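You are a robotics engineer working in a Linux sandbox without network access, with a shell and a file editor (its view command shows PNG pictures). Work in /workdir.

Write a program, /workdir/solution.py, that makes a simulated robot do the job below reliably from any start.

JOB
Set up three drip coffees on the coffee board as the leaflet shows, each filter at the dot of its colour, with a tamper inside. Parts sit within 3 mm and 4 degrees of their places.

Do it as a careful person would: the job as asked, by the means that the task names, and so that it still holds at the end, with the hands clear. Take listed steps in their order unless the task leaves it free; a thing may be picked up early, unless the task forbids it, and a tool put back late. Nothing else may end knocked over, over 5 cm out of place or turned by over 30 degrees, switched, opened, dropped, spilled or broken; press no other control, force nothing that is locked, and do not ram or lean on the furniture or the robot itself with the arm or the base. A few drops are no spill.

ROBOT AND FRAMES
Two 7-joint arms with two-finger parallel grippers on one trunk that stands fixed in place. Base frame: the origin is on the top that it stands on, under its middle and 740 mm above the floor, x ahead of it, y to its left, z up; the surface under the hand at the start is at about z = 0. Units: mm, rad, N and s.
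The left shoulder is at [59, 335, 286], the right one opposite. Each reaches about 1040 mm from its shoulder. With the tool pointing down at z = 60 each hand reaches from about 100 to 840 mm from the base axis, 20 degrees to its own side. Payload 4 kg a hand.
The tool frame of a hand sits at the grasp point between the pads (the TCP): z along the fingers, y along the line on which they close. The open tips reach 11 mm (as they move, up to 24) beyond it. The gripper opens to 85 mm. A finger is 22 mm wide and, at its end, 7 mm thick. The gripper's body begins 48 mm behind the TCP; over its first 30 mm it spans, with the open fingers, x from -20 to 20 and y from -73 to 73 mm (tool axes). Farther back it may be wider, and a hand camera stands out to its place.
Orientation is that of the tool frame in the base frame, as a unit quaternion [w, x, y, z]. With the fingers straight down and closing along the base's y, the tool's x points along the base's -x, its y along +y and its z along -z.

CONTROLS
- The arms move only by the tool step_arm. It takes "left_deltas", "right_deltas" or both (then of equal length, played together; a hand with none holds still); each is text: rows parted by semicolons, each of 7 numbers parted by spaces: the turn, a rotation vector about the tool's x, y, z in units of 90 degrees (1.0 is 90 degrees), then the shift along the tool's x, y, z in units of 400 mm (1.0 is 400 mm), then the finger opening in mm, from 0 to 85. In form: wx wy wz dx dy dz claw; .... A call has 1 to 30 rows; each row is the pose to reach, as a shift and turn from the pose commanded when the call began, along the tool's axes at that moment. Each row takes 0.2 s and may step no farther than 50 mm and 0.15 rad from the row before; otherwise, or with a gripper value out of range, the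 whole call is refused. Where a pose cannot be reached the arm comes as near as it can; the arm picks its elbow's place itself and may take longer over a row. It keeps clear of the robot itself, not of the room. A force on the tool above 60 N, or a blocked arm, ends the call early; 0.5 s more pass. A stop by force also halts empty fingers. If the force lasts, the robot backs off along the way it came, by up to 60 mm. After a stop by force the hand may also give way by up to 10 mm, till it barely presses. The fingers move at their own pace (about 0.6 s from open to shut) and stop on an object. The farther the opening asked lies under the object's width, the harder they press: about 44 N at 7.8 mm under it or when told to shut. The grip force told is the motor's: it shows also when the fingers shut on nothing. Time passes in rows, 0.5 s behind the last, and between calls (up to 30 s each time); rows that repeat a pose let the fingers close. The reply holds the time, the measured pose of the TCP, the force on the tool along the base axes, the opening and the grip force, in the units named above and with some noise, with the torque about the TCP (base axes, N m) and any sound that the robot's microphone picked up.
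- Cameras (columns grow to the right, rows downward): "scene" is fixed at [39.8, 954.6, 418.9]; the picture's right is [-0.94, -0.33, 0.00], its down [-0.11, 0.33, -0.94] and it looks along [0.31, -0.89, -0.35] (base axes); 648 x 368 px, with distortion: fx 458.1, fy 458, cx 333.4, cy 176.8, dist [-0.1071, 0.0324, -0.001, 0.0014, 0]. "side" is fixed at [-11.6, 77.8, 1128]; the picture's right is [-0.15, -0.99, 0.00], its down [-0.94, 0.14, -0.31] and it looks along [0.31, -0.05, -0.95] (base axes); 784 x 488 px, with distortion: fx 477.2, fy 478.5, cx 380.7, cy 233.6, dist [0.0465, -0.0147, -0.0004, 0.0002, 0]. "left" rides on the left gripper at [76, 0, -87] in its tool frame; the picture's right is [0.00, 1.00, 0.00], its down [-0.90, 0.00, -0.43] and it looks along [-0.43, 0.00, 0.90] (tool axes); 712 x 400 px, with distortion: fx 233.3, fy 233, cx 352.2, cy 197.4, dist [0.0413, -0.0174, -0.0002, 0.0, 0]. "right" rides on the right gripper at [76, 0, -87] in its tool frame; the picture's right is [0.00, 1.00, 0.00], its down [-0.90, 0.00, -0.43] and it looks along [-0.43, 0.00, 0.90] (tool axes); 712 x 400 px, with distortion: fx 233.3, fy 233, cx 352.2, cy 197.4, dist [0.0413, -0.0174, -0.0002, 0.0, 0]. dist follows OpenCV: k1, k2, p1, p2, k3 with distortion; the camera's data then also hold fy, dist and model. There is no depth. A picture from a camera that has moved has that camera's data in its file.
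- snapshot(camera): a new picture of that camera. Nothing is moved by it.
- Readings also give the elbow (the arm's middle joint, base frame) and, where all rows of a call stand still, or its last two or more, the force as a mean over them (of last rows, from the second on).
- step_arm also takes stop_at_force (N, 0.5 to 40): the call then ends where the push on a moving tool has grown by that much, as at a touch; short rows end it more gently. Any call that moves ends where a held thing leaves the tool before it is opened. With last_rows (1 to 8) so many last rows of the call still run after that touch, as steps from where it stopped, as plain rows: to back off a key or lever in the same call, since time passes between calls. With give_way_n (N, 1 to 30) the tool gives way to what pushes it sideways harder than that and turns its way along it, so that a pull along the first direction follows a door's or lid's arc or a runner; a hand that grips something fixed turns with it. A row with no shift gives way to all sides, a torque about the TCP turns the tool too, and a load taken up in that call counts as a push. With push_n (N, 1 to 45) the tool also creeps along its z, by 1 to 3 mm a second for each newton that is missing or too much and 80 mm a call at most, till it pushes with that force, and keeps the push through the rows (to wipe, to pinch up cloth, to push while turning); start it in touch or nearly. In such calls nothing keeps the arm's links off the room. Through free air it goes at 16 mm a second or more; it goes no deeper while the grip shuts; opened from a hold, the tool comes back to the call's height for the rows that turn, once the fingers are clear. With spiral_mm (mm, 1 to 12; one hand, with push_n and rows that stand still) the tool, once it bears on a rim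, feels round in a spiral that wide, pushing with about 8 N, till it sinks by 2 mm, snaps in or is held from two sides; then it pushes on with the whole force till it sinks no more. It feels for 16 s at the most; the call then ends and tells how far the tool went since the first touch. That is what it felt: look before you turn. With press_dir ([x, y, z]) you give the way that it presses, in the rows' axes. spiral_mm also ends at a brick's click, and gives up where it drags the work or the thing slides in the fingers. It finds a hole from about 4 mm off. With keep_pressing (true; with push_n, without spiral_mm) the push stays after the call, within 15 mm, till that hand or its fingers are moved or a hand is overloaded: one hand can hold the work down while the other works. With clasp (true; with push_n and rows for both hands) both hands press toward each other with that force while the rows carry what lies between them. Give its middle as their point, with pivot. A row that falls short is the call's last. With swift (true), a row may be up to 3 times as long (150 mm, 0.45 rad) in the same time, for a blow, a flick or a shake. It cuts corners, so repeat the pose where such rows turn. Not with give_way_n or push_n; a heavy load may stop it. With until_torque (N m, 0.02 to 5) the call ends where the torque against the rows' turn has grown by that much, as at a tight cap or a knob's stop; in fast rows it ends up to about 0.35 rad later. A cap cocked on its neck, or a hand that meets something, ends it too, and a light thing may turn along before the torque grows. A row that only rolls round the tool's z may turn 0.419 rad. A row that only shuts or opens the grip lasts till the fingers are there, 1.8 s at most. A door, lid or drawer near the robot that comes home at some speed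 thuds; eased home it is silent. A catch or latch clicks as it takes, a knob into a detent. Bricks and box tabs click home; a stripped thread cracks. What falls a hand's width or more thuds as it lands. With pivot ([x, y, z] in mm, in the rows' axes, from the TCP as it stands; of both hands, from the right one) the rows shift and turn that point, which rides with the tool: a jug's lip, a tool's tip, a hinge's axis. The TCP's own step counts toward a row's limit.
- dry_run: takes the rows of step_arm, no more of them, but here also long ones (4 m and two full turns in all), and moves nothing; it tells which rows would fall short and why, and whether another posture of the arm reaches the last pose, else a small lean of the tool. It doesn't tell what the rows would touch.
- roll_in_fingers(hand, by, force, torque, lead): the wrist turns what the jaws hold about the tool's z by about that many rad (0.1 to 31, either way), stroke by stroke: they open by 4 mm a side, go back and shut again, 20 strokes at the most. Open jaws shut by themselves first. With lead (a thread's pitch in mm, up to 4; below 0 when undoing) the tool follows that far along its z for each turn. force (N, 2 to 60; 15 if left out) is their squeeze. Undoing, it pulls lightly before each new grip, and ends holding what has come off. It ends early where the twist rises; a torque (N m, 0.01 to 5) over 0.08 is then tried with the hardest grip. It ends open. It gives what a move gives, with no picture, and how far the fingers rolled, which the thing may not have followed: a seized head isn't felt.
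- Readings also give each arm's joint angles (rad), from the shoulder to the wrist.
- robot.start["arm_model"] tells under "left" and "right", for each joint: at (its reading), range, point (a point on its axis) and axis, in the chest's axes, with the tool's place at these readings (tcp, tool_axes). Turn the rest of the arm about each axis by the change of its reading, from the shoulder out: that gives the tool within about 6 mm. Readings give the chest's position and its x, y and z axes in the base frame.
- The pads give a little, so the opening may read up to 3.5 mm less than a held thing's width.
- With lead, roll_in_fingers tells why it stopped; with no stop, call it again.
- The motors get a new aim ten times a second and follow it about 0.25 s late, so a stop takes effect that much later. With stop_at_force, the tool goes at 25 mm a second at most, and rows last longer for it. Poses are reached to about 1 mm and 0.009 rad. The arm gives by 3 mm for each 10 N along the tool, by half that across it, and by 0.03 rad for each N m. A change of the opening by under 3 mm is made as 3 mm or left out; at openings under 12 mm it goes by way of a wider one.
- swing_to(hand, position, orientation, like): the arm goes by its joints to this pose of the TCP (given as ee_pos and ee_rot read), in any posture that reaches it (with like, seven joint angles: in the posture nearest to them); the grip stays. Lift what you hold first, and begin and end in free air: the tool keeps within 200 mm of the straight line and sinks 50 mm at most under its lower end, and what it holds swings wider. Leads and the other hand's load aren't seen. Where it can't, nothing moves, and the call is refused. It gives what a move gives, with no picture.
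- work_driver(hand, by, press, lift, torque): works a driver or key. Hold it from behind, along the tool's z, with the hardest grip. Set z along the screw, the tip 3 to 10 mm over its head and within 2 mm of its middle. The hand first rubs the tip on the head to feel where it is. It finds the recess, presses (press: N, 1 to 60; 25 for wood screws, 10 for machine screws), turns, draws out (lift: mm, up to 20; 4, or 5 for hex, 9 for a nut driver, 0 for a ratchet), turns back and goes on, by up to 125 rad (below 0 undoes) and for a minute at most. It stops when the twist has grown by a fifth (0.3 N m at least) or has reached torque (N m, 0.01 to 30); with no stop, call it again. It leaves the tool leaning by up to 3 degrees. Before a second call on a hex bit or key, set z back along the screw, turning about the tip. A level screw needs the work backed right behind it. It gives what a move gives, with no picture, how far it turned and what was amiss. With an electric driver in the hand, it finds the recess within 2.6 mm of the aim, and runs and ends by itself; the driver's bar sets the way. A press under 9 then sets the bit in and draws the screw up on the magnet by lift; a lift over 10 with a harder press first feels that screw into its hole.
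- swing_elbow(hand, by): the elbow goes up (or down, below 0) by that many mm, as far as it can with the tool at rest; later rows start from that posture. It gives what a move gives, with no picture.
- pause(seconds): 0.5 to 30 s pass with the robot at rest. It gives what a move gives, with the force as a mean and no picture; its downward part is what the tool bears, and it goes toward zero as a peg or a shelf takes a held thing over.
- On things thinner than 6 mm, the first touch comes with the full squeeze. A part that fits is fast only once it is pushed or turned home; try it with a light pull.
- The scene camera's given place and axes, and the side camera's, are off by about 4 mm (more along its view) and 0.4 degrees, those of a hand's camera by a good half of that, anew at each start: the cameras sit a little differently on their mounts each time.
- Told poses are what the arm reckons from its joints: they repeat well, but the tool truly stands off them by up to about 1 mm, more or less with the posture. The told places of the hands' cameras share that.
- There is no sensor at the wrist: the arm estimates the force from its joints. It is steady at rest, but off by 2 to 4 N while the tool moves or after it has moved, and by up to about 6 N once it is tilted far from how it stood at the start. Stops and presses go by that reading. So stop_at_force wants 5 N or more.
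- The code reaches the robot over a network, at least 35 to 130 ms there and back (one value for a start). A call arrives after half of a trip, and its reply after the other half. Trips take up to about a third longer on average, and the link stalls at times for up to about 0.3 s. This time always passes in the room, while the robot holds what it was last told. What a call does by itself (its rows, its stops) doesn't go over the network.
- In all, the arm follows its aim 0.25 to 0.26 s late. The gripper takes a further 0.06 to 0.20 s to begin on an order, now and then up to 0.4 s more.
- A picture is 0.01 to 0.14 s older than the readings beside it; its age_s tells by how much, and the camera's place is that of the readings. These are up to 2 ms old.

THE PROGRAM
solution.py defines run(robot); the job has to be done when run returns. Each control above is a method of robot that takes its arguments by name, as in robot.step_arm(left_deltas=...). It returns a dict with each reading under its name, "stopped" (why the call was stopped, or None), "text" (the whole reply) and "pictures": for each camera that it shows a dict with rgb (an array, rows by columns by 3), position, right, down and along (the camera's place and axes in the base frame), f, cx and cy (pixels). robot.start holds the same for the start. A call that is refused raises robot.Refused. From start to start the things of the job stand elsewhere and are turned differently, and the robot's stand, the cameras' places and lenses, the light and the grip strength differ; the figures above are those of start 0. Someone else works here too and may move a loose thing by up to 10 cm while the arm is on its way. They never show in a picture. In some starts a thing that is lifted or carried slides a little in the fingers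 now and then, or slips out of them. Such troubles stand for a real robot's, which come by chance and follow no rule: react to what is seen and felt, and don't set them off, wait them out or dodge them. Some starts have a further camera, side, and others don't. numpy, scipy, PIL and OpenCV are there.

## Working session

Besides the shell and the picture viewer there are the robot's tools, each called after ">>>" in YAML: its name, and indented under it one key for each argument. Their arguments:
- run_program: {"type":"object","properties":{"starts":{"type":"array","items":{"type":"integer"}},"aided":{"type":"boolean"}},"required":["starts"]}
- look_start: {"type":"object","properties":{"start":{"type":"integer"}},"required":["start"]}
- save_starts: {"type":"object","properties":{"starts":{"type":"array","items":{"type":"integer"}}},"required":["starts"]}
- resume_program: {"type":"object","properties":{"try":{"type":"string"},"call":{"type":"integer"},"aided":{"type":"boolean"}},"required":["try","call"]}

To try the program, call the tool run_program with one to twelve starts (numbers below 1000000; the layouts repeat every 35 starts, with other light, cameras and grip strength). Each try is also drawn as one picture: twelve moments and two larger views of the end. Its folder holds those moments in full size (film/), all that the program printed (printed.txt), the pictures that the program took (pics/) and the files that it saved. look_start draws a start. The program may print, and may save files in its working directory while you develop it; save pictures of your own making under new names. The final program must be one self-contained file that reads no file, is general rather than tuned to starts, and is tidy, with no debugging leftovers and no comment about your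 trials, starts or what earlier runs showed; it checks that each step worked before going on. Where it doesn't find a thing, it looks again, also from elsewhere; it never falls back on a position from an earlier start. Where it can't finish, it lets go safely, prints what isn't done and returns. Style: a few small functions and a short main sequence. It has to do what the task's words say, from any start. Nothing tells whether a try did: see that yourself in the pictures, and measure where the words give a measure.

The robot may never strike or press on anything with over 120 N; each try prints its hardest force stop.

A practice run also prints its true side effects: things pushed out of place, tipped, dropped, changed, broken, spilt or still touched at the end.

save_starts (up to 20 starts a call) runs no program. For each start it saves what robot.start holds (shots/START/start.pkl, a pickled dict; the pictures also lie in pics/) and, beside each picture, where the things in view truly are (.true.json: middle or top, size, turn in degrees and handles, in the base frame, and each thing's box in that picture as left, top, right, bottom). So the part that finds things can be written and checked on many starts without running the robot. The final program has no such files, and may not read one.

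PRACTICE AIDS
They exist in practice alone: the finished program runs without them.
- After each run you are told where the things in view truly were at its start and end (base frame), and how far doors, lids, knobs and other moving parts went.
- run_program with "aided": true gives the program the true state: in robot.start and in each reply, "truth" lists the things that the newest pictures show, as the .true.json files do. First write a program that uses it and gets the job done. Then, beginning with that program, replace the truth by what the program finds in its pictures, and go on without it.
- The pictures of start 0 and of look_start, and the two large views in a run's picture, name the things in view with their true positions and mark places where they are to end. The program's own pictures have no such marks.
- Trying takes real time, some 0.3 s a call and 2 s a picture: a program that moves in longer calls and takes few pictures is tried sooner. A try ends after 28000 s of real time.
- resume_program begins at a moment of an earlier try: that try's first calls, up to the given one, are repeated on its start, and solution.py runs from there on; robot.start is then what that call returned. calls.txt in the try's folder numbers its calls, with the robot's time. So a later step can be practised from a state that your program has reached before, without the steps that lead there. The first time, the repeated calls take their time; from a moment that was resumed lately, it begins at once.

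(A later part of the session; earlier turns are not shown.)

View /workdir/view/a.png

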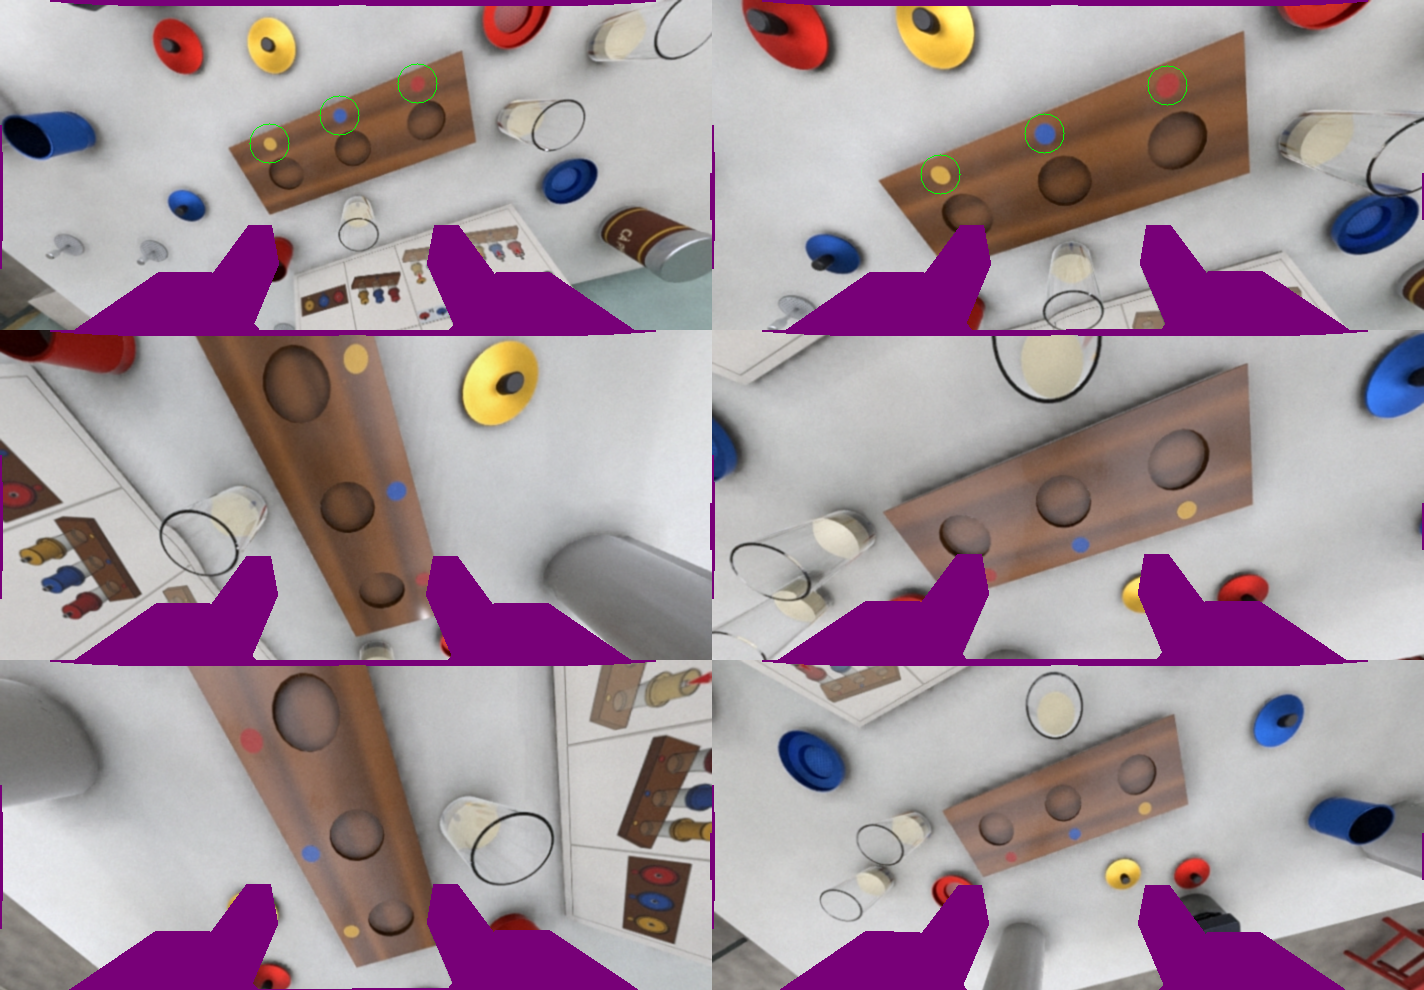

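```bash
cd /workdir/dev; ls -la . src; wc -l src/*; cat build.sh; cat src/10_head.py src/20_shot.py
```

```text
.:
total 700
drwxr-xr-x 4 agent agent   4096 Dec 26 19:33 .
drwxr-xr-x 9 agent agent   4096 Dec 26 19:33 ..
-rwxr-xr-x 1 agent agent    307 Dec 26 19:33 build.sh
-rw-r--r-- 1 agent agent   2825 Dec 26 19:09 common.py
-rw-r--r-- 1 agent agent 575559 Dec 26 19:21 det.pkl
-rw-r--r-- 1 agent agent   1514 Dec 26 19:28 lib.py
-rw-r--r-- 1 agent agent  61225 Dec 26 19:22 meas.pkl
-rw-r--r-- 1 agent agent   1447 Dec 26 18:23 motion0.py
-rw-r--r-- 1 agent agent   1209 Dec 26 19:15 mounts.pkl
drwxr-xr-x 3 agent agent   4096 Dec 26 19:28 old
drwxr-xr-x 2 agent agent   4096 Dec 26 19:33 src
-rw-r--r-- 1 agent agent    743 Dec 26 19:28 t_b.py
-rw-r--r-- 1 agent agent    600 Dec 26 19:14 t_cal.py
-rw-r--r-- 1 agent agent    755 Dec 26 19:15 t_crop.py
-rw-r--r-- 1 agent agent   1381 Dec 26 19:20 t_det.py
-rw-r--r-- 1 agent agent   1256 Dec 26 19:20 t_det_rep.py
-rw-r--r-- 1 agent agent    831 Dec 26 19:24 t_leaf.py
-rw-r--r-- 1 agent agent    701 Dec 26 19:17 t_marks.py
-rw-r--r-- 1 agent agent   1900 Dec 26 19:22 t_meas.py
-rw-r--r-- 1 agent agent   1652 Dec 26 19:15 t_prof.py
-rw-r--r-- 1 agent agent   1865 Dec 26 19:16 t_prof2.py

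src:
total 88
drwxr-xr-x 2 agent agent  4096 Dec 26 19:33 .
drwxr-xr-x 4 agent agent  4096 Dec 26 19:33 ..
-rw-r--r-- 1 agent agent  4432 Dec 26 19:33 05_dev.py
-rw-r--r-- 1 agent agent  4837 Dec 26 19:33 10_head.py
-rw-r--r-- 1 agent agent  4036 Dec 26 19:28 20_shot.py
-rw-r--r-- 1 agent agent 12557 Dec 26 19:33 30_see.py
-rw-r--r-- 1 agent agent  9107 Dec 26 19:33 40_arm.py
-rw-r--r-- 1 agent agent  4958 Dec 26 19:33 50_room.py
-rw-r--r-- 1 agent agent  5302 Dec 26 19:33 60_plan.py
-rw-r--r-- 1 agent agent 15574 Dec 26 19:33 70_job.py
   61 src/05_dev.py
  157 src/10_head.py
   85 src/20_shot.py
  227 src/30_see.py
  193 src/40_arm.py
  101 src/50_room.py
  109 src/60_plan.py
  337 src/70_job.py
 1270 total
#!/bin/bash
# build.sh [final]
cd /workdir/dev/src
if [ "$1" = final ]; then cat 10_* 20_* 30_* 40_* 50_* 60_* 70_* | grep -v '# DEV$' > /workdir/solution.py
else cat 05_* 10_* 20_* 30_* 40_* 50_* 60_* 70_* > /workdir/solution.py; fi
python3 -m py_compile /workdir/solution.py && wc -l /workdir/solution.py
"""Sets up three drip coffees on the coffee board, in the order of the leaflet.

Lengths are in mm and angles in rad, in the base frame unless said otherwise.
A part's place is its foot: the middle of its underside.
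"""
from dataclasses import dataclass, field, replace
from functools import partial
from itertools import chain, permutations, product

import cv2
import numpy as np
from scipy.optimize import least_squares
from scipy.spatial.distance import cdist
from scipy.spatial.transform import Rotation


@dataclass(frozen=True)
class Kind:
    radius: float
    height: float
    seat: float = 0      # height of its foot in the finished stack
    width: float = 0     # its width where it is gripped
    grip: float = 0      # height of that spot over its foot
    tips: float = 0      # how far down the finger tips may go
    opening: float = 0   # finger opening on the way to it
    plunge: float = 0    # how deep it goes into the part below
    max_tilt: float = 0  # greatest lean of the hand when it is set in


KINDS = {
    'glass': Kind(29, 82, 16, 57, 76, 56, 80, 8, 0.65),
    'plate': Kind(39, 16, 92, 77.5, 13, 3, 85, 6, 0.65),
    'cup': Kind(28, 60, 96, 56, 50, 36, 78, 12, 0.65),
    'tamper': Kind(24.5, 35, 118, 13, 30, 23, 36, 38, 0.3),
    'lid': Kind(30, 28, 150, 15, 23, 15, 38, 6, 0.65),
    'tin': Kind(43, 100),
}
STEPS = ('glass', 'plate', 'cup', 'tamper', 'lid')
GOES_INTO = {'plate': 'glass', 'cup': 'plate', 'tamper': 'cup', 'lid': 'cup'}
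COLOURS = ('red', 'blue', 'gold')
COLOURED = ('plate', 'cup', 'lid')
KNOBBED = ('tamper', 'lid')

BOARD_SIZE = np.array([120.0, 336.0, 24.0])
RECESS_PITCH, RECESS_X, DOT_X, DOT_RADIUS = 108.0, 6.0, -43.0, 9.0
LEAFLET_SIZE, LEAFLET_LEAN = np.array([193.0, 420.0, 305.0]), np.radians(30)

UP = np.array([0.0, 0.0, 1.0])
LEVEL = np.array([1.0, 1.0, 0.0])
DOWN = np.diag([-1.0, 1.0, -1.0])


class Trouble(Exception):
    """A step did not work; the message says why."""


class Missing(Trouble):
    """A part cannot be had, so trying again is of no use."""


class Dropped(Trouble):
    """A part slipped out of the fingers."""

    def __init__(self, part):
        super().__init__(f'the {part} slipped out of the fingers')
        self.part = part


@dataclass(eq=False)
class Part:
    kind: str
    colour: str | None
    foot: np.ndarray
    axis: np.ndarray = field(default_factory=UP.copy)
    score: float = 0.0

    def __str__(self):
        return f'{self.colour or ""} {self.kind}'.strip()

    @property
    def top(self):
        return self.foot + KINDS[self.kind].height * self.axis

    def is_like(self, other):
        return (self.kind, self.colour) == (other.kind, other.colour)

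    def hull(self):
        rim = circle(KINDS[self.kind].radius + 3)
        return np.vstack([self.foot + rim, self.top + rim])


def turn(axis, angle):
    return Rotation.from_rotvec(np.multiply.outer(angle, axis)).as_matrix()


def axes_along(axis):
    """A frame whose z is the axis."""
    return Rotation.align_vectors([axis], [UP])[0].as_matrix()


def apart(a, b):
    return float(np.hypot(a[0] - b[0], a[1] - b[1]))


def circle(radius, z=0.0, count=48):
    a = np.linspace(0, 2 * np.pi, count, endpoint=False)
    return np.stack([radius * np.cos(a), radius * np.sin(a), np.full(count, float(z))], 1)


def ramp(value, low, high):
    return np.clip((value - low) / (high - low), 0, 1)


@dataclass
class Board:
    middle: np.ndarray
    yaw: float
    order: tuple

    def point(self, colour, x, z):
        y = (1 - self.order.index(colour)) * RECESS_PITCH
        return self.middle + turn(UP, self.yaw) @ [x, y, z]

    def dot(self, colour):
        return self.point(colour, DOT_X, BOARD_SIZE[2])

    def seat(self, kind, colour):
        """The part as it is to sit at the dot of this colour."""
        return Part(kind, colour if kind in COLOURED else None, self.point(colour, RECESS_X, KINDS[kind].seat))

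    def box(self):
        return self.middle + UP * BOARD_SIZE / 2, turn(UP, self.yaw), BOARD_SIZE / 2

    def covers(self, spots):
        return (abs((spots - self.middle) @ turn(UP, self.yaw))[:, :2] < BOARD_SIZE[:2] / 2).all(1)


@dataclass
class Leaflet:
    front: np.ndarray  # the middle of its lower edge
    yaw: float

    @property
    def axes(self):
        return turn(UP, self.yaw) @ turn([0, 1, 0], LEAFLET_LEAN)

    def face(self):
        y, z = np.mgrid[-0.5:0.5:15j, 0:1:15j].reshape(2, -1)
        return self.front + np.c_[0 * y, y, z] * LEAFLET_SIZE @ self.axes.T

    def boxes(self):
        """The leaflet, and the wall that it may stand against."""
        wall = np.array([self.front[0] + LEAFLET_SIZE[0] + 110, 0, 0])
        return [(self.front + self.axes @ (LEAFLET_SIZE * [0.5, 0, 0.5]), self.axes, LEAFLET_SIZE / 2 + 3),
                (wall, np.eye(3), np.array([100, 2000, 2000]))]


# ---------------------------------------------------------------- pictures

HUES = {'red': (356, 15), 'blue': (220, 28), 'gold': (47, 14), 'wood': (24, 12)}
MARKS = ('dark', 'line', 'milk', 'edge')
BLANK = (np.nan,) * 4


def tints(rgb):
    """How red, blue, gold and wooden each pixel is, from 0 to 1."""
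    hue, saturation, value = cv2.split(cv2.cvtColor(np.nan_to_num(rgb), cv2.COLOR_RGB2HSV))
    vivid = ramp(saturation, 0.2, 0.4) * ramp(saturation * value, 0.03, 0.08) + 0 * rgb[..., 0]
    return np.dstack([vivid * ramp(abs((hue - middle + 180) % 360 - 180), span + 2, span - 4)
                      for middle, span in HUES.values()])


def marks(rgb):
    """How far each pixel is dark, on a dark line, milky and on an edge, from 0 to 1."""
    grey = np.nan_to_num(rgb.mean(2), nan=1)
    line = 1 - grey / cv2.morphologyEx(grey + 0.02, cv2.MORPH_CLOSE, np.ones((9, 9)))
    milk = ramp(rgb[..., :2].mean(2) - rgb[..., 2], 0.02, 0.07) * ramp(rgb[..., 2], 0.45, 0.6)
    edge = cv2.blur(np.hypot(*np.gradient(cv2.GaussianBlur(grey, (0, 0), 0.8))), (3, 3))
    layers = ramp(rgb.max(2), 0.65, 0.45), ramp(line, 0.05, 0.15), milk, ramp(edge, 0.005, 0.012)
    return np.dstack(layers) + 0 * rgb[..., :1]


def gripper_solids(width):
    """The corners of the gripper's pads, links and palm, in the tool frame."""
    tip, pad = tip_reach(width), width / 2
    pads = list(product((-12, 12), (pad - 1, pad + 10), (tip + 1, tip - 42)))
    links = [*product((-20, 20), (pad + 5, pad + 22), [tip - 40]), *product((-20, 20), (5, 76), [-66])]
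    palm = [*product((-21, 21), (-30, 30), [-50]), (30, -40, -80), (30, 40, -80)]
    return [np.multiply(solid, [1, side, 1]) for solid in (pads, links) for side in (1, -1)] + [np.array(palm)]


def table_grid(step):
    x, y = np.mgrid[0:760:step, -760:760:step].reshape(2, -1)
    return np.c_[x, y, np.zeros(len(x))]


def sample(image, pixels):
    return cv2.remap(image, np.float32(pixels), None, cv2.INTER_LINEAR, borderValue=BLANK)


class Shot:
    """A hand camera's picture: undistorted, with the table as white and the gripper blanked out."""

    def __init__(self, picture, arm):
        self.told = np.array(picture['position']), np.array([picture[k] for k in ('right', 'down', 'along')]).T
        self.lens = np.array([[picture['f'], 0, picture['cx']], [0, picture['fy'], picture['cy']], [0, 0, 1]])
        self.remount(arm.mount)
        size = picture['rgb'].shape[1::-1]
        pixels, _ = cv2.initUndistortRectifyMap(self.lens, np.array(picture['dist']), None, self.lens, size, cv2.CV_32FC2)
        rgb = sample(np.float32(picture['rgb']), pixels)
        for solid in gripper_solids(arm.width):
            self.blank(rgb, arm.at + solid @ arm.axes.T)
        table = self.pick(rgb, table_grid(12))
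        table = table[np.isfinite(table[:, 0])]
        white = np.median(table[table.min(1) >= np.percentile(table.min(1), 60)], 0)
        self.rgb = cv2.GaussianBlur(rgb / white, (3, 3), 0.6)
        self.tints, self.marks = tints(self.rgb), marks(self.rgb)

    def remount(self, mount):
        """Corrects the told place of the camera by a shift and a turn along its own axes."""
        at, axes = self.told
        self.at = at + axes @ mount[:3]
        self.matrix = self.lens @ (axes @ Rotation.from_rotvec(mount[3:]).as_matrix()).T

    def project(self, points):
        rays = (points - self.at) @ self.matrix.T
        return rays[..., :2] / np.maximum(rays[..., 2:], 1)

    def on_plane(self, pixels, z):
        rays = np.c_[pixels, np.ones(len(pixels))] @ np.linalg.inv(self.matrix).T
        return self.at + rays * (z - self.at[2]) / np.minimum(rays[:, 2:], -0.1)

    def pick(self, image, points):
        return sample(image, self.project(points)[None])[0]

    def blank(self, image, corners):
        """Blanks out what a convex solid hides."""
        corners = corners[(corners - self.at) @ self.matrix[2] > 10]
        if len(corners):
            cv2.fillConvexPoly(image, cv2.convexHull(np.int32(self.project(corners))), BLANK)
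```

```bash
cd /workdir/dev; cat src/30_see.py
```

```text
# ---------------------------------------------------------------- finding things

STEP, LINE, NEAR, FAR = 'step', 'dark line', 'step on the near side', 'step on the far side'
EDGES = {  # radius, height and form of the edges that a part shows, its rim first
    'glass': [(27.75, 81, LINE), (23.25, 25, STEP), (24.2, 2, NEAR)],
    'plate': [(38.6, 16, STEP), (22.25, 8, FAR), (37, 6, NEAR)],
    'cup': [(26.2, 59.7, STEP), (28.1, 59.7, STEP), (27.7, 4.5, NEAR)],
    'tamper': [(24.4, 2.5, STEP), (5.75, 35, STEP)],
    'lid': [(29.9, 7.3, STEP), (7.5, 26, STEP)],
    'tin': [(42.5, 100, STEP)],
}
RIM_CONTRAST = {'glass': 0.15, 'plate': 0.12, 'cup': 0.08, 'tamper': 0.025, 'lid': 0.12, 'tin': 0.03}
MOUNT_PLAY = np.array([2, 2, 3, 0.005, 0.005, 0.005])


class Rings:
    """Reads a picture along circles round the axes of many trial parts at once."""

    def __init__(self, shot, feet, frames=np.eye(3), count=48):
        self.shot, self.out = shot, np.float32(circle(1, 0, count))
        self.along = np.float32(np.cross(UP, self.out))
        self.eye = np.float32((shot.at - feet)[:, None] @ frames)
        self.matrix = np.float32(np.swapaxes(shot.matrix @ frames, -1, -2))
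        self.pixel = np.linalg.norm(self.eye, axis=2, keepdims=True) / np.float32(shot.lens[0, 0])

    def read(self, image, radius, z, along=0):
        rays = (self.out * radius + self.along * along + np.float32(UP * z) - self.eye) @ self.matrix
        return sample(image, rays[..., :2] / np.maximum(rays[..., 2:], 1))

    def mean(self, image, radius, z):
        """The mean over the part of the circle that is in view, if that is most of it."""
        values = self.read(image, radius, z)
        seen = np.isfinite(values[..., 0]).sum(1, keepdims=True)
        return np.nansum(values, 1) / np.where(seen > 0.55 * len(self.out), seen, np.nan)

    def edge(self, radius, z, form=STEP):
        """How clearly the circle runs along an edge, point by point."""
        def change(out, along):
            step = self.read(rgb, radius + out, z, along) - self.read(rgb, radius - out, z, -along)
            return np.sqrt(np.einsum('...i,...i', step, step))
        rgb = self.shot.rgb
        if form == LINE:
            inner, middle, outer = (self.read(rgb, radius + k * (0.8 + 1.5 * self.pixel), z).sum(2) for k in (-1, 0, 1))
            return np.maximum(np.minimum(inner, outer) - middle, 0)
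        return np.maximum(change(self.pixel, 0) - change(0, self.pixel), 0)

    def outline(self, kind):
        """How well the trial parts' edges lie on those of the picture."""
        total = 0
        for radius, z, form in EDGES[kind]:
            facing = (self.eye @ self.out.T)[:, 0] > radius
            strength = np.sqrt(self.edge(radius, z, form) + 0.01) - 0.15
            total += np.nansum(strength * {NEAR: facing, FAR: ~facing}.get(form, 1), 1)
        return total / len(self.out)

    def roundness(self, kind, edge=0):
        """The share of the trial parts' rims, as far as they are in view, that lies on an edge."""
        radius, z, form = EDGES[kind][edge]
        strength = np.fmax.reduce([self.edge(radius + k * self.pixel, z, form) for k in (-1, 0, 1)])
        seen = np.maximum(np.isfinite(strength).sum(1), len(self.out) / 3)
        return np.nansum(ramp(strength / RIM_CONTRAST[kind], 0.3, 1), 1) / seen

    def likeness(self, kind):
        """How much the trial parts look like this kind, from 0 to 1, for each of its colours."""
        def tint(radius, z):
            return self.mean(self.shot.tints, radius, z)[:, :3]

        def plain(radius, z):
            return 1 - self.mean(self.shot.tints, radius, z).sum(1, keepdims=True).clip(0, 1)

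        def mark(name, radius, z):
            return self.mean(self.shot.marks, radius, z)[:, [MARKS.index(name)]]
        cues = {
            'glass': lambda: (mark('line', 27.75, 81), 1 - mark('line', 20, 81), 1 - mark('dark', 18, 81) / 2,
                              ramp(mark('milk', 15, 25), 0, 0.6)),
            'plate': lambda: (tint(35, 15), tint(24, 9), 1 - tint(45, 15), ramp(mark('edge', 39, 16), 0.3, 0.9)),
            'cup': lambda: (mark('dark', 21, 60), mark('dark', 10, 60), ramp(tint(26.5, 60), 0, 0.5),
                            plain(35, 60) ** 0.5, 1 - mark('dark', 33, 60) / 2, ramp(mark('edge', 28, 60), 0.3, 0.9)),
            'tamper': lambda: (mark('edge', 24, 3), ramp(mark('edge', 12, 3), 0, 0.5), ramp(mark('edge', 39, 0), 1, 0.4),
                               plain(18, 3), 1 - mark('milk', 15, 3), 1 - mark('dark', 18, 3), 1 - mark('dark', 36, 0)),
            'lid': lambda: (ramp(tint(25, 8), 0.3, 0.8), ramp(tint(16, 10), 0.2, 0.6), 1 - tint(36, 7), plain(3, 27),
                            ramp(mark('edge', 30, 7), 0.3, 0.9)),
            'tin': lambda: (mark('edge', 42, 100), plain(34, 100), 1 - mark('edge', 30, 100), 1 - mark('edge', 15, 100),
                            ramp(1 - plain(42, 50), 0, 0.2)),
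        }[kind]()
        return np.nan_to_num(np.prod(np.broadcast_arrays(*cues), 0))


def best_fit(score, spread):
    """The offset that scores best, found by ever narrower random trials."""
    random = np.random.default_rng(0)
    trials = random.uniform(-1, 1, (600 * np.count_nonzero(spread), len(spread)))
    trials = trials * abs(trials) * spread
    for _ in range(7):
        best = trials[np.argsort(score(trials))[-20:]]
        trials = np.vstack([best, best.mean(0) + random.normal(size=(250, 20)) @ (best - best.mean(0)) / 3])
    return best.mean(0)


def measure(shot, part, spread, yaw=0.0, stiffness=0.0):
    """The part with its edges fitted to the picture, and with its roundness as the score.

    spread bounds the shifts ahead, sideways and up, and the lean ahead; stiffness holds each back."""
    def poses(offsets):
        lean = turn(level[:, 1], offsets[:, 3])
        return part.foot + grip - lean @ grip + offsets[:, :3] @ level.T, lean @ axes_along(part.axis)

    def score(offsets):
        return Rings(shot, *poses(offsets)).outline(part.kind) - 0.03 * np.log1p((offsets * stiffness) ** 2).sum(1)
    level, grip = turn(UP, yaw), part.axis * KINDS[part.kind].grip
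    feet, frames = poses(best_fit(score, spread)[None])
    return replace(part, foot=feet[0], axis=frames[0, :, 2], score=Rings(shot, feet, frames).roundness(part.kind)[0])


def detect(shot, kind, spots):
    """The upright parts of this kind that the picture shows at any of the spots."""
    scores = Rings(shot, spots, count=16).likeness(kind)
    for _ in range(6):
        index, colour = np.unravel_index(scores.argmax(), scores.shape)
        if scores[index, colour] < 0.25:
            return
        scores[np.linalg.norm(spots - spots[index], axis=1) < 45] = 0
        part = measure(shot, Part(kind, COLOURS[colour] if kind in COLOURED else None, spots[index]), [10, 10, 0, 0])
        part.score = part.score ** 2 * Rings(shot, part.foot[None]).likeness(kind)[0, colour]
        note('cand', part, shot)  # DEV
        if part.score > (0.3 if kind == 'tin' else 0.55):
            yield replace(part, score=part.score - np.linalg.norm(part.foot - shot.at) / 2000)


def find_parts(shot, kinds, spots, solids):
    """The upright parts in the picture, leaving out what lies behind the solids."""
    spots = spots[np.linalg.norm((spots - shot.at) * LEVEL, axis=1) < 380]
    free, found = shot.rgb[..., 0].copy(), []
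    for solid in solids:
        shot.blank(free, solid)
    for kind in sorted(kinds, key=lambda kind: kind != 'cup'):  # a cup's wall can pass for a lid
        in_view = spots[np.isfinite(shot.pick(free, spots + UP * EDGES[kind][0][1]))]
        for part in detect(shot, kind, in_view) if len(in_view) else ():
            found.append(part)
            if kind == 'cup':
                shot.blank(free, part.hull())
    return found


def find_dots(shot):
    """The coloured dots on wood that the picture shows whole, as (colour, place)."""
    for index, colour in enumerate(COLOURS):
        _, _, stats, middles = cv2.connectedComponentsWithStats(np.uint8(shot.tints[..., index] > 0.5))
        spots = shot.on_plane(middles[stats[:, cv2.CC_STAT_AREA] > 12], BOARD_SIZE[2])
        rings = Rings(shot, spots)
        inside, around = (rings.read(shot.tints, DOT_RADIUS + k, 0).mean(1) for k in (-3, 4))
        for spot in spots[inside[:, index] * around[:, 3] > 0.8]:
            yield colour, spot + best_fit(
                lambda shifts: np.nansum(np.sqrt(Rings(shot, spot + shifts).edge(DOT_RADIUS, 0)), 1), [2, 2, 0])


def find_board(shots):
    """The board, from three dots in a row with wood on one side of them; None if it is not seen."""
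    dots = [dot for shot in shots for dot in find_dots(shot)]
    for trio in product(*([dot for dot in dots if dot[0] == colour] for colour in COLOURS)):
        for first, middle, last in permutations(trio):
            yaw = np.arctan2(*(first[1] - last[1])[1::-1]) - np.pi / 2
            board = Board(middle[1] * LEVEL - turn(UP, yaw)[:, 0] * DOT_X, yaw, (first[0], middle[0], last[0]))
            if all(apart(board.dot(colour), dot) < 8 for colour, dot in trio):
                far_side = np.array([board.point(colour, 40, BOARD_SIZE[2]) for colour in COLOURS])
                wood = np.concatenate([shot.pick(shot.tints, far_side)[:, 3] for shot in shots])
                if (wood > 0.5).sum() >= 2:
                    return board
    return None


def fit_board(board, shots, mount, calibrate=False):
    """The board and, if asked, the camera's mount, fitted to the dots; and how many of them were seen."""
    seen = [(shot, colour, shot.project(dot)) for shot in shots for colour, dot in find_dots(shot)
            if apart(dot, board.dot(colour)) < 12]

    def misses(x):
        trial = replace(board, middle=board.middle + [*x[:2], 0], yaw=board.yaw + x[2])
        for shot in shots:
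            shot.remount(mount + x[3:])
        return np.concatenate([shot.project(trial.dot(colour)) - pixel for shot, colour, pixel in seen] + [0.2 * x / play])
    play = np.r_[10, 10, 0.03, MOUNT_PLAY] if calibrate else np.r_[5, 5, 0.002, MOUNT_PLAY / 1000]
    x = least_squares(misses, np.zeros(9), x_scale=play, loss='soft_l1', f_scale=0.4).x
    note('dots', len(seen), misses(x), x, calibrate)  # DEV
    return replace(board, middle=board.middle + [*x[:2], 0], yaw=board.yaw + x[2]), mount + x[3:], len(seen)


def tracked_points(a, b):
    """Corners that two nearby pictures both show, as points in the room."""
    grey = [np.uint8(np.nan_to_num(shot.rgb.mean(2) * 200).clip(0, 255)) for shot in (a, b)]
    mask = cv2.erode(np.uint8(np.isfinite(a.rgb[..., 0])), np.ones((21, 21)))
    here = cv2.goodFeaturesToTrack(grey[0], 600, 0.01, 5, mask=mask)[:, 0]
    there = cv2.calcOpticalFlowPyrLK(*grey, here, None, winSize=(15, 15), maxLevel=4)[0]
    back = cv2.calcOpticalFlowPyrLK(*grey[::-1], there, None, winSize=(15, 15), maxLevel=4)[0]
    points = cv2.triangulatePoints(*(shot.matrix @ np.c_[np.eye(3), -shot.at] for shot in (a, b)), here.T, there.T)
    points = (points[:3] / points[3]).T
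    return points[(np.linalg.norm(back - here, axis=1) < 0.5) & (np.linalg.norm(b.project(points) - there, axis=1) < 1.5)]


def find_leaflet(a, b):
    """The leaflet, as the leaning plane with most print on it; None if it is not seen whole."""
    def densest(values, span):
        inside = (values >= values[:, None]) & (values < values[:, None] + span)
        return inside[inside.sum(1).argmax()]

    def plane(yaw):
        ahead, sideways, up = (points @ turn(UP, yaw)).T
        front = ahead - up * np.tan(LEAFLET_LEAN)
        on = densest(front, 8)
        return yaw, front[on], sideways[on]
    points = tracked_points(a, b)
    points = points[(points[:, 2] > 20) & (points[:, 2] < LEAFLET_SIZE[2])]
    if len(points) < 40:
        return None
    yaw, front, sideways = max(map(plane, np.arange(-0.7, 0.7, 0.005)), key=lambda fit: len(fit[1]))
    sideways = sideways[densest(sideways, LEAFLET_SIZE[1] - 5)]
    if len(sideways) < 40 or np.ptp(sideways) < 0.85 * LEAFLET_SIZE[1]:
        return None
    leaflet = Leaflet(turn(UP, yaw) @ [front.mean(), (sideways.min() + sideways.max()) / 2, 0], yaw)
    across, sides = leaflet.axes[:, 1], leaflet.face().reshape(15, 15, 3)[[0, -1]].reshape(-1, 3)

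    def contrast(shift):
        step = a.pick(a.rgb, sides + (shift + 2) * across) - a.pick(a.rgb, sides + (shift - 2) * across)
        return np.nansum(np.linalg.norm(step, axis=1))
    return replace(leaflet, front=leaflet.front + max(range(-20, 21), key=contrast) * across)
```

```bash
cd /workdir/dev; cat src/40_arm.py src/50_room.py src/60_plan.py
```

```text
# ---------------------------------------------------------------- arms

CAMERA = np.array([76.0, 0.0, -87.0])  # in the tool frame
SIGHT = np.array([-0.1, 0.0, 1.0])     # a line of sight from there that passes clear of what the hand holds
HIGH = 320.0                           # at this height the hand passes over everything


@dataclass(frozen=True)
class Pose:
    """A tool pose: pointing down, leant by tilt about the line of closing, turned by yaw."""
    at: np.ndarray
    yaw: float
    tilt: float = 0.0

    @property
    def axes(self):
        return turn(UP, self.yaw) @ turn([0, 1, 0], self.tilt) @ DOWN

    def moved(self, shift):
        return replace(self, at=self.at + shift)

    def raised(self, z):
        """This pose, lifted to z if it is lower."""
        return self.moved(UP * max(z - self.at[2], 0))

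    def backed(self, rise):
        """This pose, drawn back along the fingers until it has risen that much."""
        along = self.axes[:, 2]
        return self.moved(along * rise / along[2])

    def watching(self, point):
        """This pose, shifted on the level until its camera has a good view of the point."""
        camera, sight = self.at + self.axes @ CAMERA, self.axes @ SIGHT
        return self.moved(point - camera - sight * (point - camera)[2] / sight[2])


def tip_reach(width):
    """How far the finger tips stand beyond the TCP at this opening."""
    return np.sqrt(57.15 ** 2 - (width / 2 - 5.6) ** 2) - 32.65


class Arm:
    def __init__(self, robot, hand):
        self.robot, self.hand = robot, hand
        self.side = 1 if hand == 'left' else -1
        model = robot.start['arm_model'][hand]
        joints = np.array(model['point'] + [model['tcp']]) + robot.start['chest position']
        self.shoulder = np.append(joints[0, :2], joints[1, 2])
        self.lengths = np.linalg.norm(np.diff(joints[[1, 3, 5, 7]], axis=0), axis=1)
        self.limits = np.array(model['range'])
        self.claw = 85.0
        self.mount = np.zeros(6)
        self.held = None  # the part between the fingers, in the tool frame
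        self.read(robot.start)

    def read(self, reply, aim=None):
        """Takes in a reply and keeps track of the commanded pose; tells whether the aim was reached."""
        self.at = np.array(reply[self.hand + '_ee_pos'])
        self.axes = Rotation.from_quat(reply[self.hand + '_ee_rot'], scalar_first=True).as_matrix()
        self.width = reply[self.hand + '_width']
        self.joints = np.array(reply[self.hand + '_joint angles'])
        self.elbow = np.array(reply[self.hand + '_elbow'])
        self.aim_at, self.aim_axes = self.at, self.axes
        if aim is None or reply['stopped']:
            return False
        lag = Rotation.from_matrix(self.axes @ aim.axes.T).as_rotvec()
        if np.linalg.norm(self.at - aim.at) > 5 or np.linalg.norm(lag) > 0.04:
            return False
        self.aim_at = aim.at + 0.3 * (self.at - aim.at)
        self.aim_axes = Rotation.from_rotvec(0.3 * lag).as_matrix() @ aim.axes
        return True

    @property
    def pose(self):
        axes = self.aim_axes
        return Pose(self.aim_at, np.arctan2(-axes[0, 1], axes[1, 1]), np.arctan2(axes[2, 0], -axes[2, 2]))

    @property
    def load(self):
        """The held part, in the base frame."""
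        return replace(self.held, foot=self.at + self.axes @ self.held.foot, axis=self.axes @ self.held.axis)

    def polar(self, pose):
        """Radius, bearing, height, twist and tilt about the shoulder, alike for both arms."""
        x, y = pose.at[:2] - self.shoulder[:2]
        bearing = np.arctan2(self.side * y, x)
        twist = (self.side * pose.yaw - bearing + 0.3) % (2 * np.pi) - 0.3
        return np.array([np.hypot(x, y), bearing, pose.at[2], twist, pose.tilt])

    def from_polar(self, radius, bearing, z=HIGH, twist=0.35, tilt=0.0):
        x, y = self.shoulder[:2] + radius * np.array([np.cos(bearing), self.side * np.sin(bearing)])
        return Pose(np.array([x, y, z]), self.side * (bearing + twist), tilt)

    def yaw_at(self, point, twist):
        return self.side * (self.polar(Pose(point, 0))[1] + twist)

    def posture(self, pose):
        """Joint angles with the elbow up, or None if the pose is out of easy reach."""
        upper, fore, hand = self.lengths
        mirror = np.diag([1, self.side, 1])
        axes = mirror @ pose.axes @ mirror
        x, y, z = mirror @ (pose.at - self.shoulder) - hand * axes[:, 2]
        span, bearing = np.linalg.norm([x, y, z]), np.arctan2(y, x)
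        if not upper - fore < span < upper + fore - 12:
            return None
        elbow = np.pi - np.arccos((upper ** 2 + fore ** 2 - span ** 2) / (2 * upper * fore))
        lean = np.arctan2(np.hypot(x, y), z) - np.arccos((upper ** 2 + span ** 2 - fore ** 2) / (2 * upper * span))
        wrist = (turn(UP, bearing) @ turn([0, 1, 0], lean + elbow)).T @ axes
        joints = np.array([-bearing, lean, 0, elbow, np.arctan2(wrist[1, 2], wrist[0, 2]),
                           np.arccos(np.clip(wrist[2, 2], -1, 1)), np.arctan2(-wrist[2, 1], wrist[2, 0])])
        inside = (joints > self.limits[:, 0] + 0.06) & (joints < self.limits[:, 1] - 0.06)
        return joints if inside.all() and abs(joints[4]) < 1.2 else None

    def reaches(self, poses):
        return all(self.posture(pose) is not None for pose in poses)

    def body(self):
        """The arm as balls (x, y, z, radius), from its base outward."""
        wrist = self.at - self.lengths[2] * self.axes[:, 2]
        chain = [self.shoulder * LEVEL, self.shoulder, self.elbow, wrist, self.at - 60 * self.axes[:, 2]]
        return np.vstack([np.c_[np.linspace(a, b, 14), np.full(14, radius)]
                          for a, b, radius in zip(chain, chain[1:], (52, 62, 55, 80))])

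    @staticmethod
    def line(a, b):
        """Poses along the straight way from a to b."""
        spin = (b.yaw - a.yaw + np.pi) % (2 * np.pi) - np.pi
        count = int(max(np.linalg.norm(b.at - a.at) / 40, np.hypot(spin, b.tilt - a.tilt) / 0.12)) + 1
        return [Pose(a.at + k * (b.at - a.at), a.yaw + k * spin, a.tilt + k * (b.tilt - a.tilt))
                for k in np.arange(1, count + 1) / count]

    def arc(self, a, b):
        """Poses along the way round the shoulder from a to b."""
        a, b = self.polar(a), self.polar(b)
        d = b - a
        length = np.linalg.norm([d[0], max(a[0], b[0]) * d[1], d[2]])
        count = int(max(length / 40, np.hypot(d[1] + d[3], d[4]) / 0.12)) + 1
        return [self.from_polar(*(a + k * d)) for k in np.arange(1, count + 1) / count]

    def call(self, control, **arguments):
        try:
            return getattr(self.robot, control)(**arguments)
        except self.robot.Refused as refusal:
            raise Trouble(f'{control} was refused: {refusal}') from None

    def play(self, poses, **options):
        """Sends the poses as rows of one call; tells whether the last one was reached."""
        rows = []
        for pose in poses:
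            spin = Rotation.from_matrix(self.aim_axes.T @ pose.axes).as_rotvec() / (np.pi / 2)
            shift = self.aim_axes.T @ (pose.at - self.aim_at) / 400
            rows.append(' '.join(f'{v:.6f}' for v in (*spin, *shift, self.claw)))
        reply = self.call('step_arm', **{self.hand + '_deltas': ';'.join(rows)}, **options)
        reached = self.read(reply, poses[-1])
        note('move', self, poses[-1], reply, reached)  # DEV
        if self.held and ('left the tool' in (reply['stopped'] or '') or self.width < KINDS[self.held.kind].width - 6):
            part, self.held = self.load, None
            raise Dropped(part)
        return reached

    def follow(self, poses):
        poses = poses + poses[-1:]
        for first in range(0, len(poses), 30):
            if not self.play(poses[first:first + 30]):
                raise Trouble(f'the {self.hand} arm did not get where it was sent')

    def go(self, *poses):
        """Moves in straight lines through the poses."""
        self.follow([step for a, b in zip((self.pose, *poses), poses) for step in self.line(a, b)])

    def feel(self, pose):
        """Moves gently toward the pose and stops at a touch; tells whether it got there."""
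        return self.play(self.line(self.pose, pose), stop_at_force=7)

    def fingers(self, opening):
        self.claw = float(np.clip(opening, 0, 85))
        self.play([self.pose])

    def swing(self, pose):
        """Goes to the pose by the joints, which also puts the elbow up again."""
        reply = self.call('swing_to', hand=self.hand, position=pose.at.tolist(), like=self.posture(pose).tolist(),
                          orientation=Rotation.from_matrix(pose.axes).as_quat(scalar_first=True).tolist())
        reached = self.read(reply, pose)
        note('swing', self, pose, reply, reached)  # DEV
        if not reached:
            raise Trouble(f'the {self.hand} arm did not swing to where it was sent')

    def look(self):
        reply = self.call('snapshot', camera=self.hand)
        note('pic', self, reply)  # DEV
        return Shot(reply['pictures'][self.hand], self)


# ---------------------------------------------------------------- the table and keeping clear

MAST_BALLS = np.c_[np.linspace([0, 0, 100], [-150, 0, 800], 30), np.full(30, 26)]
MAST_BOXES = [(np.array([0, 0, 92]), np.eye(3), np.array([77, 29, 17])),
              (np.array([0, 0, 40]), np.eye(3), np.array([44, 44, 40]))]


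def hand_balls(width):
    """The hand with its wrist and cameras as balls (x, y, z, radius), in the tool frame."""
    tip, pad = tip_reach(width), width / 2
    finger = [(x, pad + 6, tip - back, 7) for x in (-5, 5) for back in (7, 18, 29)]
    finger += [(0, pad + 14, tip - 46, 20), (0, (pad + 72) / 2, (tip - 124) / 2, 17), (0, 53, -78, 18),
               (0, 16, -80, 32), (62, 28, -157, 22)]
    middle = [(86, 0, -100, 24), (58, 0, -115, 14), (62, 0, -157, 22), (-42, 0, -100, 26)]
    middle += [(0, 0, -back, 43) for back in range(120, 340, 35)]
    return np.vstack([finger, np.multiply(finger, [1, -1, 1, 1]), middle])


def load_balls(held):
    """The outline of a held part as balls, in the tool frame."""
    kind = KINDS[held.kind]
    top = 8 if held.kind in KNOBBED else kind.height
    rims = np.vstack([circle(kind.radius - 3, z, 12) for z in (3, top / 2, top - 3)])
    return np.c_[held.foot + rims @ axes_along(held.axis).T, np.full(len(rims), 3)]


def outside(gaps):
    """Signed distance to a convex solid, given the gaps to its faces on the last axis."""
    return np.linalg.norm(np.maximum(gaps, 0), axis=-1) + np.minimum(gaps.max(-1), 0)


class Obstacles:
    def __init__(self, parts, boxes, balls):
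        self.posts = np.array([(*p.foot[:2], KINDS[p.kind].radius, p.top[2]) for p in parts]).reshape(-1, 4)
        self.boxes = MAST_BOXES + boxes
        self.balls = np.vstack([MAST_BALLS, balls])

    def gaps(self, points):
        around = cdist(points[:, :2], self.posts[:, :2]) - self.posts[:, 2]
        gaps = [outside(np.dstack([around, points[:, 2:] - self.posts[:, 3]])).min(1, initial=np.inf),
                (cdist(points, self.balls[:, :3]) - self.balls[:, 3]).min(1)]
        return np.min(gaps + [outside(abs((points - middle) @ axes) - half) for middle, axes, half in self.boxes], 0)

    def clearance(self, poses, shape):
        """The least gap between the shape, at any of the poses, and the obstacles."""
        points = np.vstack([pose.at + shape[:, :3] @ pose.axes.T for pose in poses])
        return (self.gaps(points) - np.tile(shape[:, 3], len(poses))).min()


class Table:
    """What is known of the things on the table."""

    def __init__(self):
        self.board = self.leaflet = None
        self.loose = []
        self.stacks = {colour: () for colour in COLOURS}

    @property
    def placed(self):
        return [self.board.seat(kind, colour) for colour, kinds in self.stacks.items() for kind in kinds]

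    @property
    def free_height(self):
        return max([part.top[2] for part in self.loose + self.placed] + [KINDS['tin'].height]) + 18

    def lacks(self, part):
        """Whether a part like this one is still unaccounted for."""
        return sum(map(part.is_like, self.loose + self.placed)) < (1 if part.colour or part.kind == 'tin' else 3)

    def take_in(self, shots):
        """Brings the loose parts up to date; returns those of them that the pictures show."""
        spots = table_grid(4)
        spots[self.board.covers(spots), 2] = BOARD_SIZE[2]
        solids = [self.leaflet.face()] + [part.hull() for part in self.placed]
        kinds = [kind for kind in KINDS if any(kind not in stack for stack in self.stacks.values())]
        fresh, shown = [], []
        for part in sorted((p for shot in shots for p in find_parts(shot, kinds, spots, solids)), key=lambda p: -p.score):
            if all(apart(part.foot, other.foot) > 45 for other in fresh):
                fresh.append(part)
        for new, old in sorted(product(fresh, self.loose), key=lambda pair: apart(pair[0].foot, pair[1].foot)):
            moved = apart(new.foot, old.foot)
            if new in fresh and old not in shown and new.is_like(old) and moved < (20 if self.lacks(new) else 130):
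                if moved > 8 or new.score > old.score:
                    note('shift', old, new)  # DEV
                    old.foot, old.score = new.foot, new.score
                fresh.remove(new)
                shown.append(old)
        for new in fresh:
            if self.lacks(new):
                note('new', new)  # DEV
                self.loose.append(new)
                shown.append(new)
        return shown

    def obstacles(self, arms, arm, without=None):
        """What is in the way of this arm, but for the parts that stand at one spot."""
        parts = [part for part in self.loose + self.placed if without is None or apart(part.foot, without) > 15]
        balls = np.vstack([other.body()[:14] if other is arm else other.body() for other in arms])
        return Obstacles(parts, self.leaflet.boxes() + [self.board.box()], balls)


# ---------------------------------------------------------------- choosing grips and ways

TILTS = np.radians([0, -12, 12, -24, 24, -34, 34])
TWISTS = np.radians(np.arange(15, 345, 15))


def grip_pose(part, yaw, tilt):
    kind = KINDS[part.kind]
    overlap = (kind.grip - kind.tips - 9 * abs(np.sin(tilt))) / np.cos(tilt)
    pose = Pose(part.foot + kind.grip * part.axis, yaw, tilt)
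    return pose.moved(pose.axes[:, 2] * (overlap - tip_reach(kind.width)))


def in_tool(part, at, axes):
    return replace(part, foot=axes.T @ (part.foot - at), axis=axes.T @ part.axis)


def setting_pose(held, foot, yaw):
    """The pose in which the held part stands upright on the given foot."""
    pose = Pose(foot, yaw, np.arctan2(held.axis[0], -held.axis[2]))
    return pose.moved(-pose.axes @ held.foot)


def cost_of(gap, twist):
    return np.inf if gap < 2 else 10 * np.exp(-gap / 6) + 0.15 * abs(twist - 0.5)


class Planner:
    def __init__(self, table, arms):
        self.table, self.arms = table, arms

    def grip_gap(self, arm, part, pose):
        """The least gap of hand and part on the way to this grip and back."""
        obstacles = self.table.obstacles(self.arms, arm, part.foot)
        way = [pose.backed(rise) for rise in (0, 25, 50, 75, self.table.free_height)]
        if not arm.reaches([way[0], way[-1]]):
            return -np.inf
        return min(obstacles.clearance(way, hand_balls(KINDS[part.kind].opening)),
                   obstacles.clearance(way[1:], load_balls(in_tool(part, pose.at, pose.axes))) + 10)

    def best_grip(self, arm, part, tilt):
        poses = [grip_pose(part, arm.yaw_at(part.foot, twist), tilt) for twist in TWISTS]
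        costs = [cost_of(self.grip_gap(arm, part, pose), twist) for pose, twist in zip(poses, TWISTS)]
        return min(costs), poses[np.argmin(costs)]

    def viewpoint(self, held, foot, yaw):
        """Where the hand, carrying this part, looks at the place that it goes to."""
        pose = setting_pose(held, foot, yaw).moved(UP * (self.table.free_height - foot[2]))
        return pose.watching(foot + UP * KINDS[held.kind].plunge)

    def best_setting(self, arm, held, foot):
        """The cost and the yaw of the best way to set the held part down there."""
        def cost(twist):
            pose = setting_pose(held, foot, arm.yaw_at(foot, twist))
            view = self.viewpoint(held, foot, pose.yaw)
            way = [pose, pose.raised(view.at[2]), view]
            if not arm.reaches(way):
                return np.inf
            return cost_of(min(obstacles.clearance(way, hand), obstacles.clearance([view], load) + 5), twist)
        obstacles = self.table.obstacles(self.arms, arm, foot)
        hand, load = hand_balls(min(KINDS[held.kind].width + 12, 85)), load_balls(held)
        costs = [cost(twist) for twist in TWISTS]
        return min(costs), arm.yaw_at(foot, TWISTS[np.argmin(costs)])

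    def transfer(self, part, foot, max_tilt):
        """The arm and the grip that best take the part to that foot; None if there is none."""
        best, least = None, np.inf
        for tilt, arm in product(TILTS[abs(TILTS) <= max_tilt], self.arms):
            cost = 3 * abs(tilt) + apart(arm.shoulder, part.foot) / 500
            if cost < least:
                grip_cost, pose = self.best_grip(arm, part, tilt)
                cost += grip_cost
            if cost < least:
                cost += self.best_setting(arm, in_tool(part, pose.at, pose.axes), foot)[0]
            if cost < least:
                best, least = (arm, pose), cost
        note('plan', part, best, least)  # DEV
        return best

    def free_spots(self):
        """Bare spots of the table that the arms reach with ease, the roomiest first."""
        spots = table_grid(30)
        reach = cdist(spots[:, :2], [arm.shoulder[:2] for arm in self.arms]).min(1)
        spots = spots[(reach > 290) & (reach < 560) & (spots[:, 0] > 120) & (abs(spots[:, 1]) < 520)]
        gaps = self.table.obstacles(self.arms, None).gaps(spots + UP * 10)
        order = np.argsort(abs(spots[:, 1]) / 20 - np.minimum(gaps, 90))
        return spots[order][gaps[order] > 55][:40]

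    def way(self, arm, goal):
        """Poses to the goal: up, round the shoulder and down, no higher than is needed to keep clear."""
        def merit(way):
            return min(obstacles.clearance(way[1:-1], shape), 14) - 8 * (not arm.reaches(way))
        obstacles, start = self.table.obstacles(self.arms, arm), arm.pose
        shape, hang = hand_balls(arm.claw), 25
        if arm.held:
            shape, hang = np.vstack([hand_balls(arm.width), load_balls(arm.held)]), arm.at[2] - arm.load.foot[2]
        ways = []
        for height in np.arange(self.table.free_height + hang, 370, 25):
            a, b = start.raised(height), goal.raised(height)
            inner, outer = sorted(map(arm.polar, (a, b)), key=lambda polar: polar[0])
            corner = arm.from_polar(max(inner[0], 330), *outer[1:])
            for middle in (arm.arc(a, b), arm.arc(a, corner) + arm.arc(corner, b)):
                ways.append(arm.line(start, a) + middle + arm.line(b, goal))
                if merit(ways[-1]) >= 14:
                    return ways[-1]
        note('tight way', max(map(merit, ways)))  # DEV
        return max(ways, key=merit)
```

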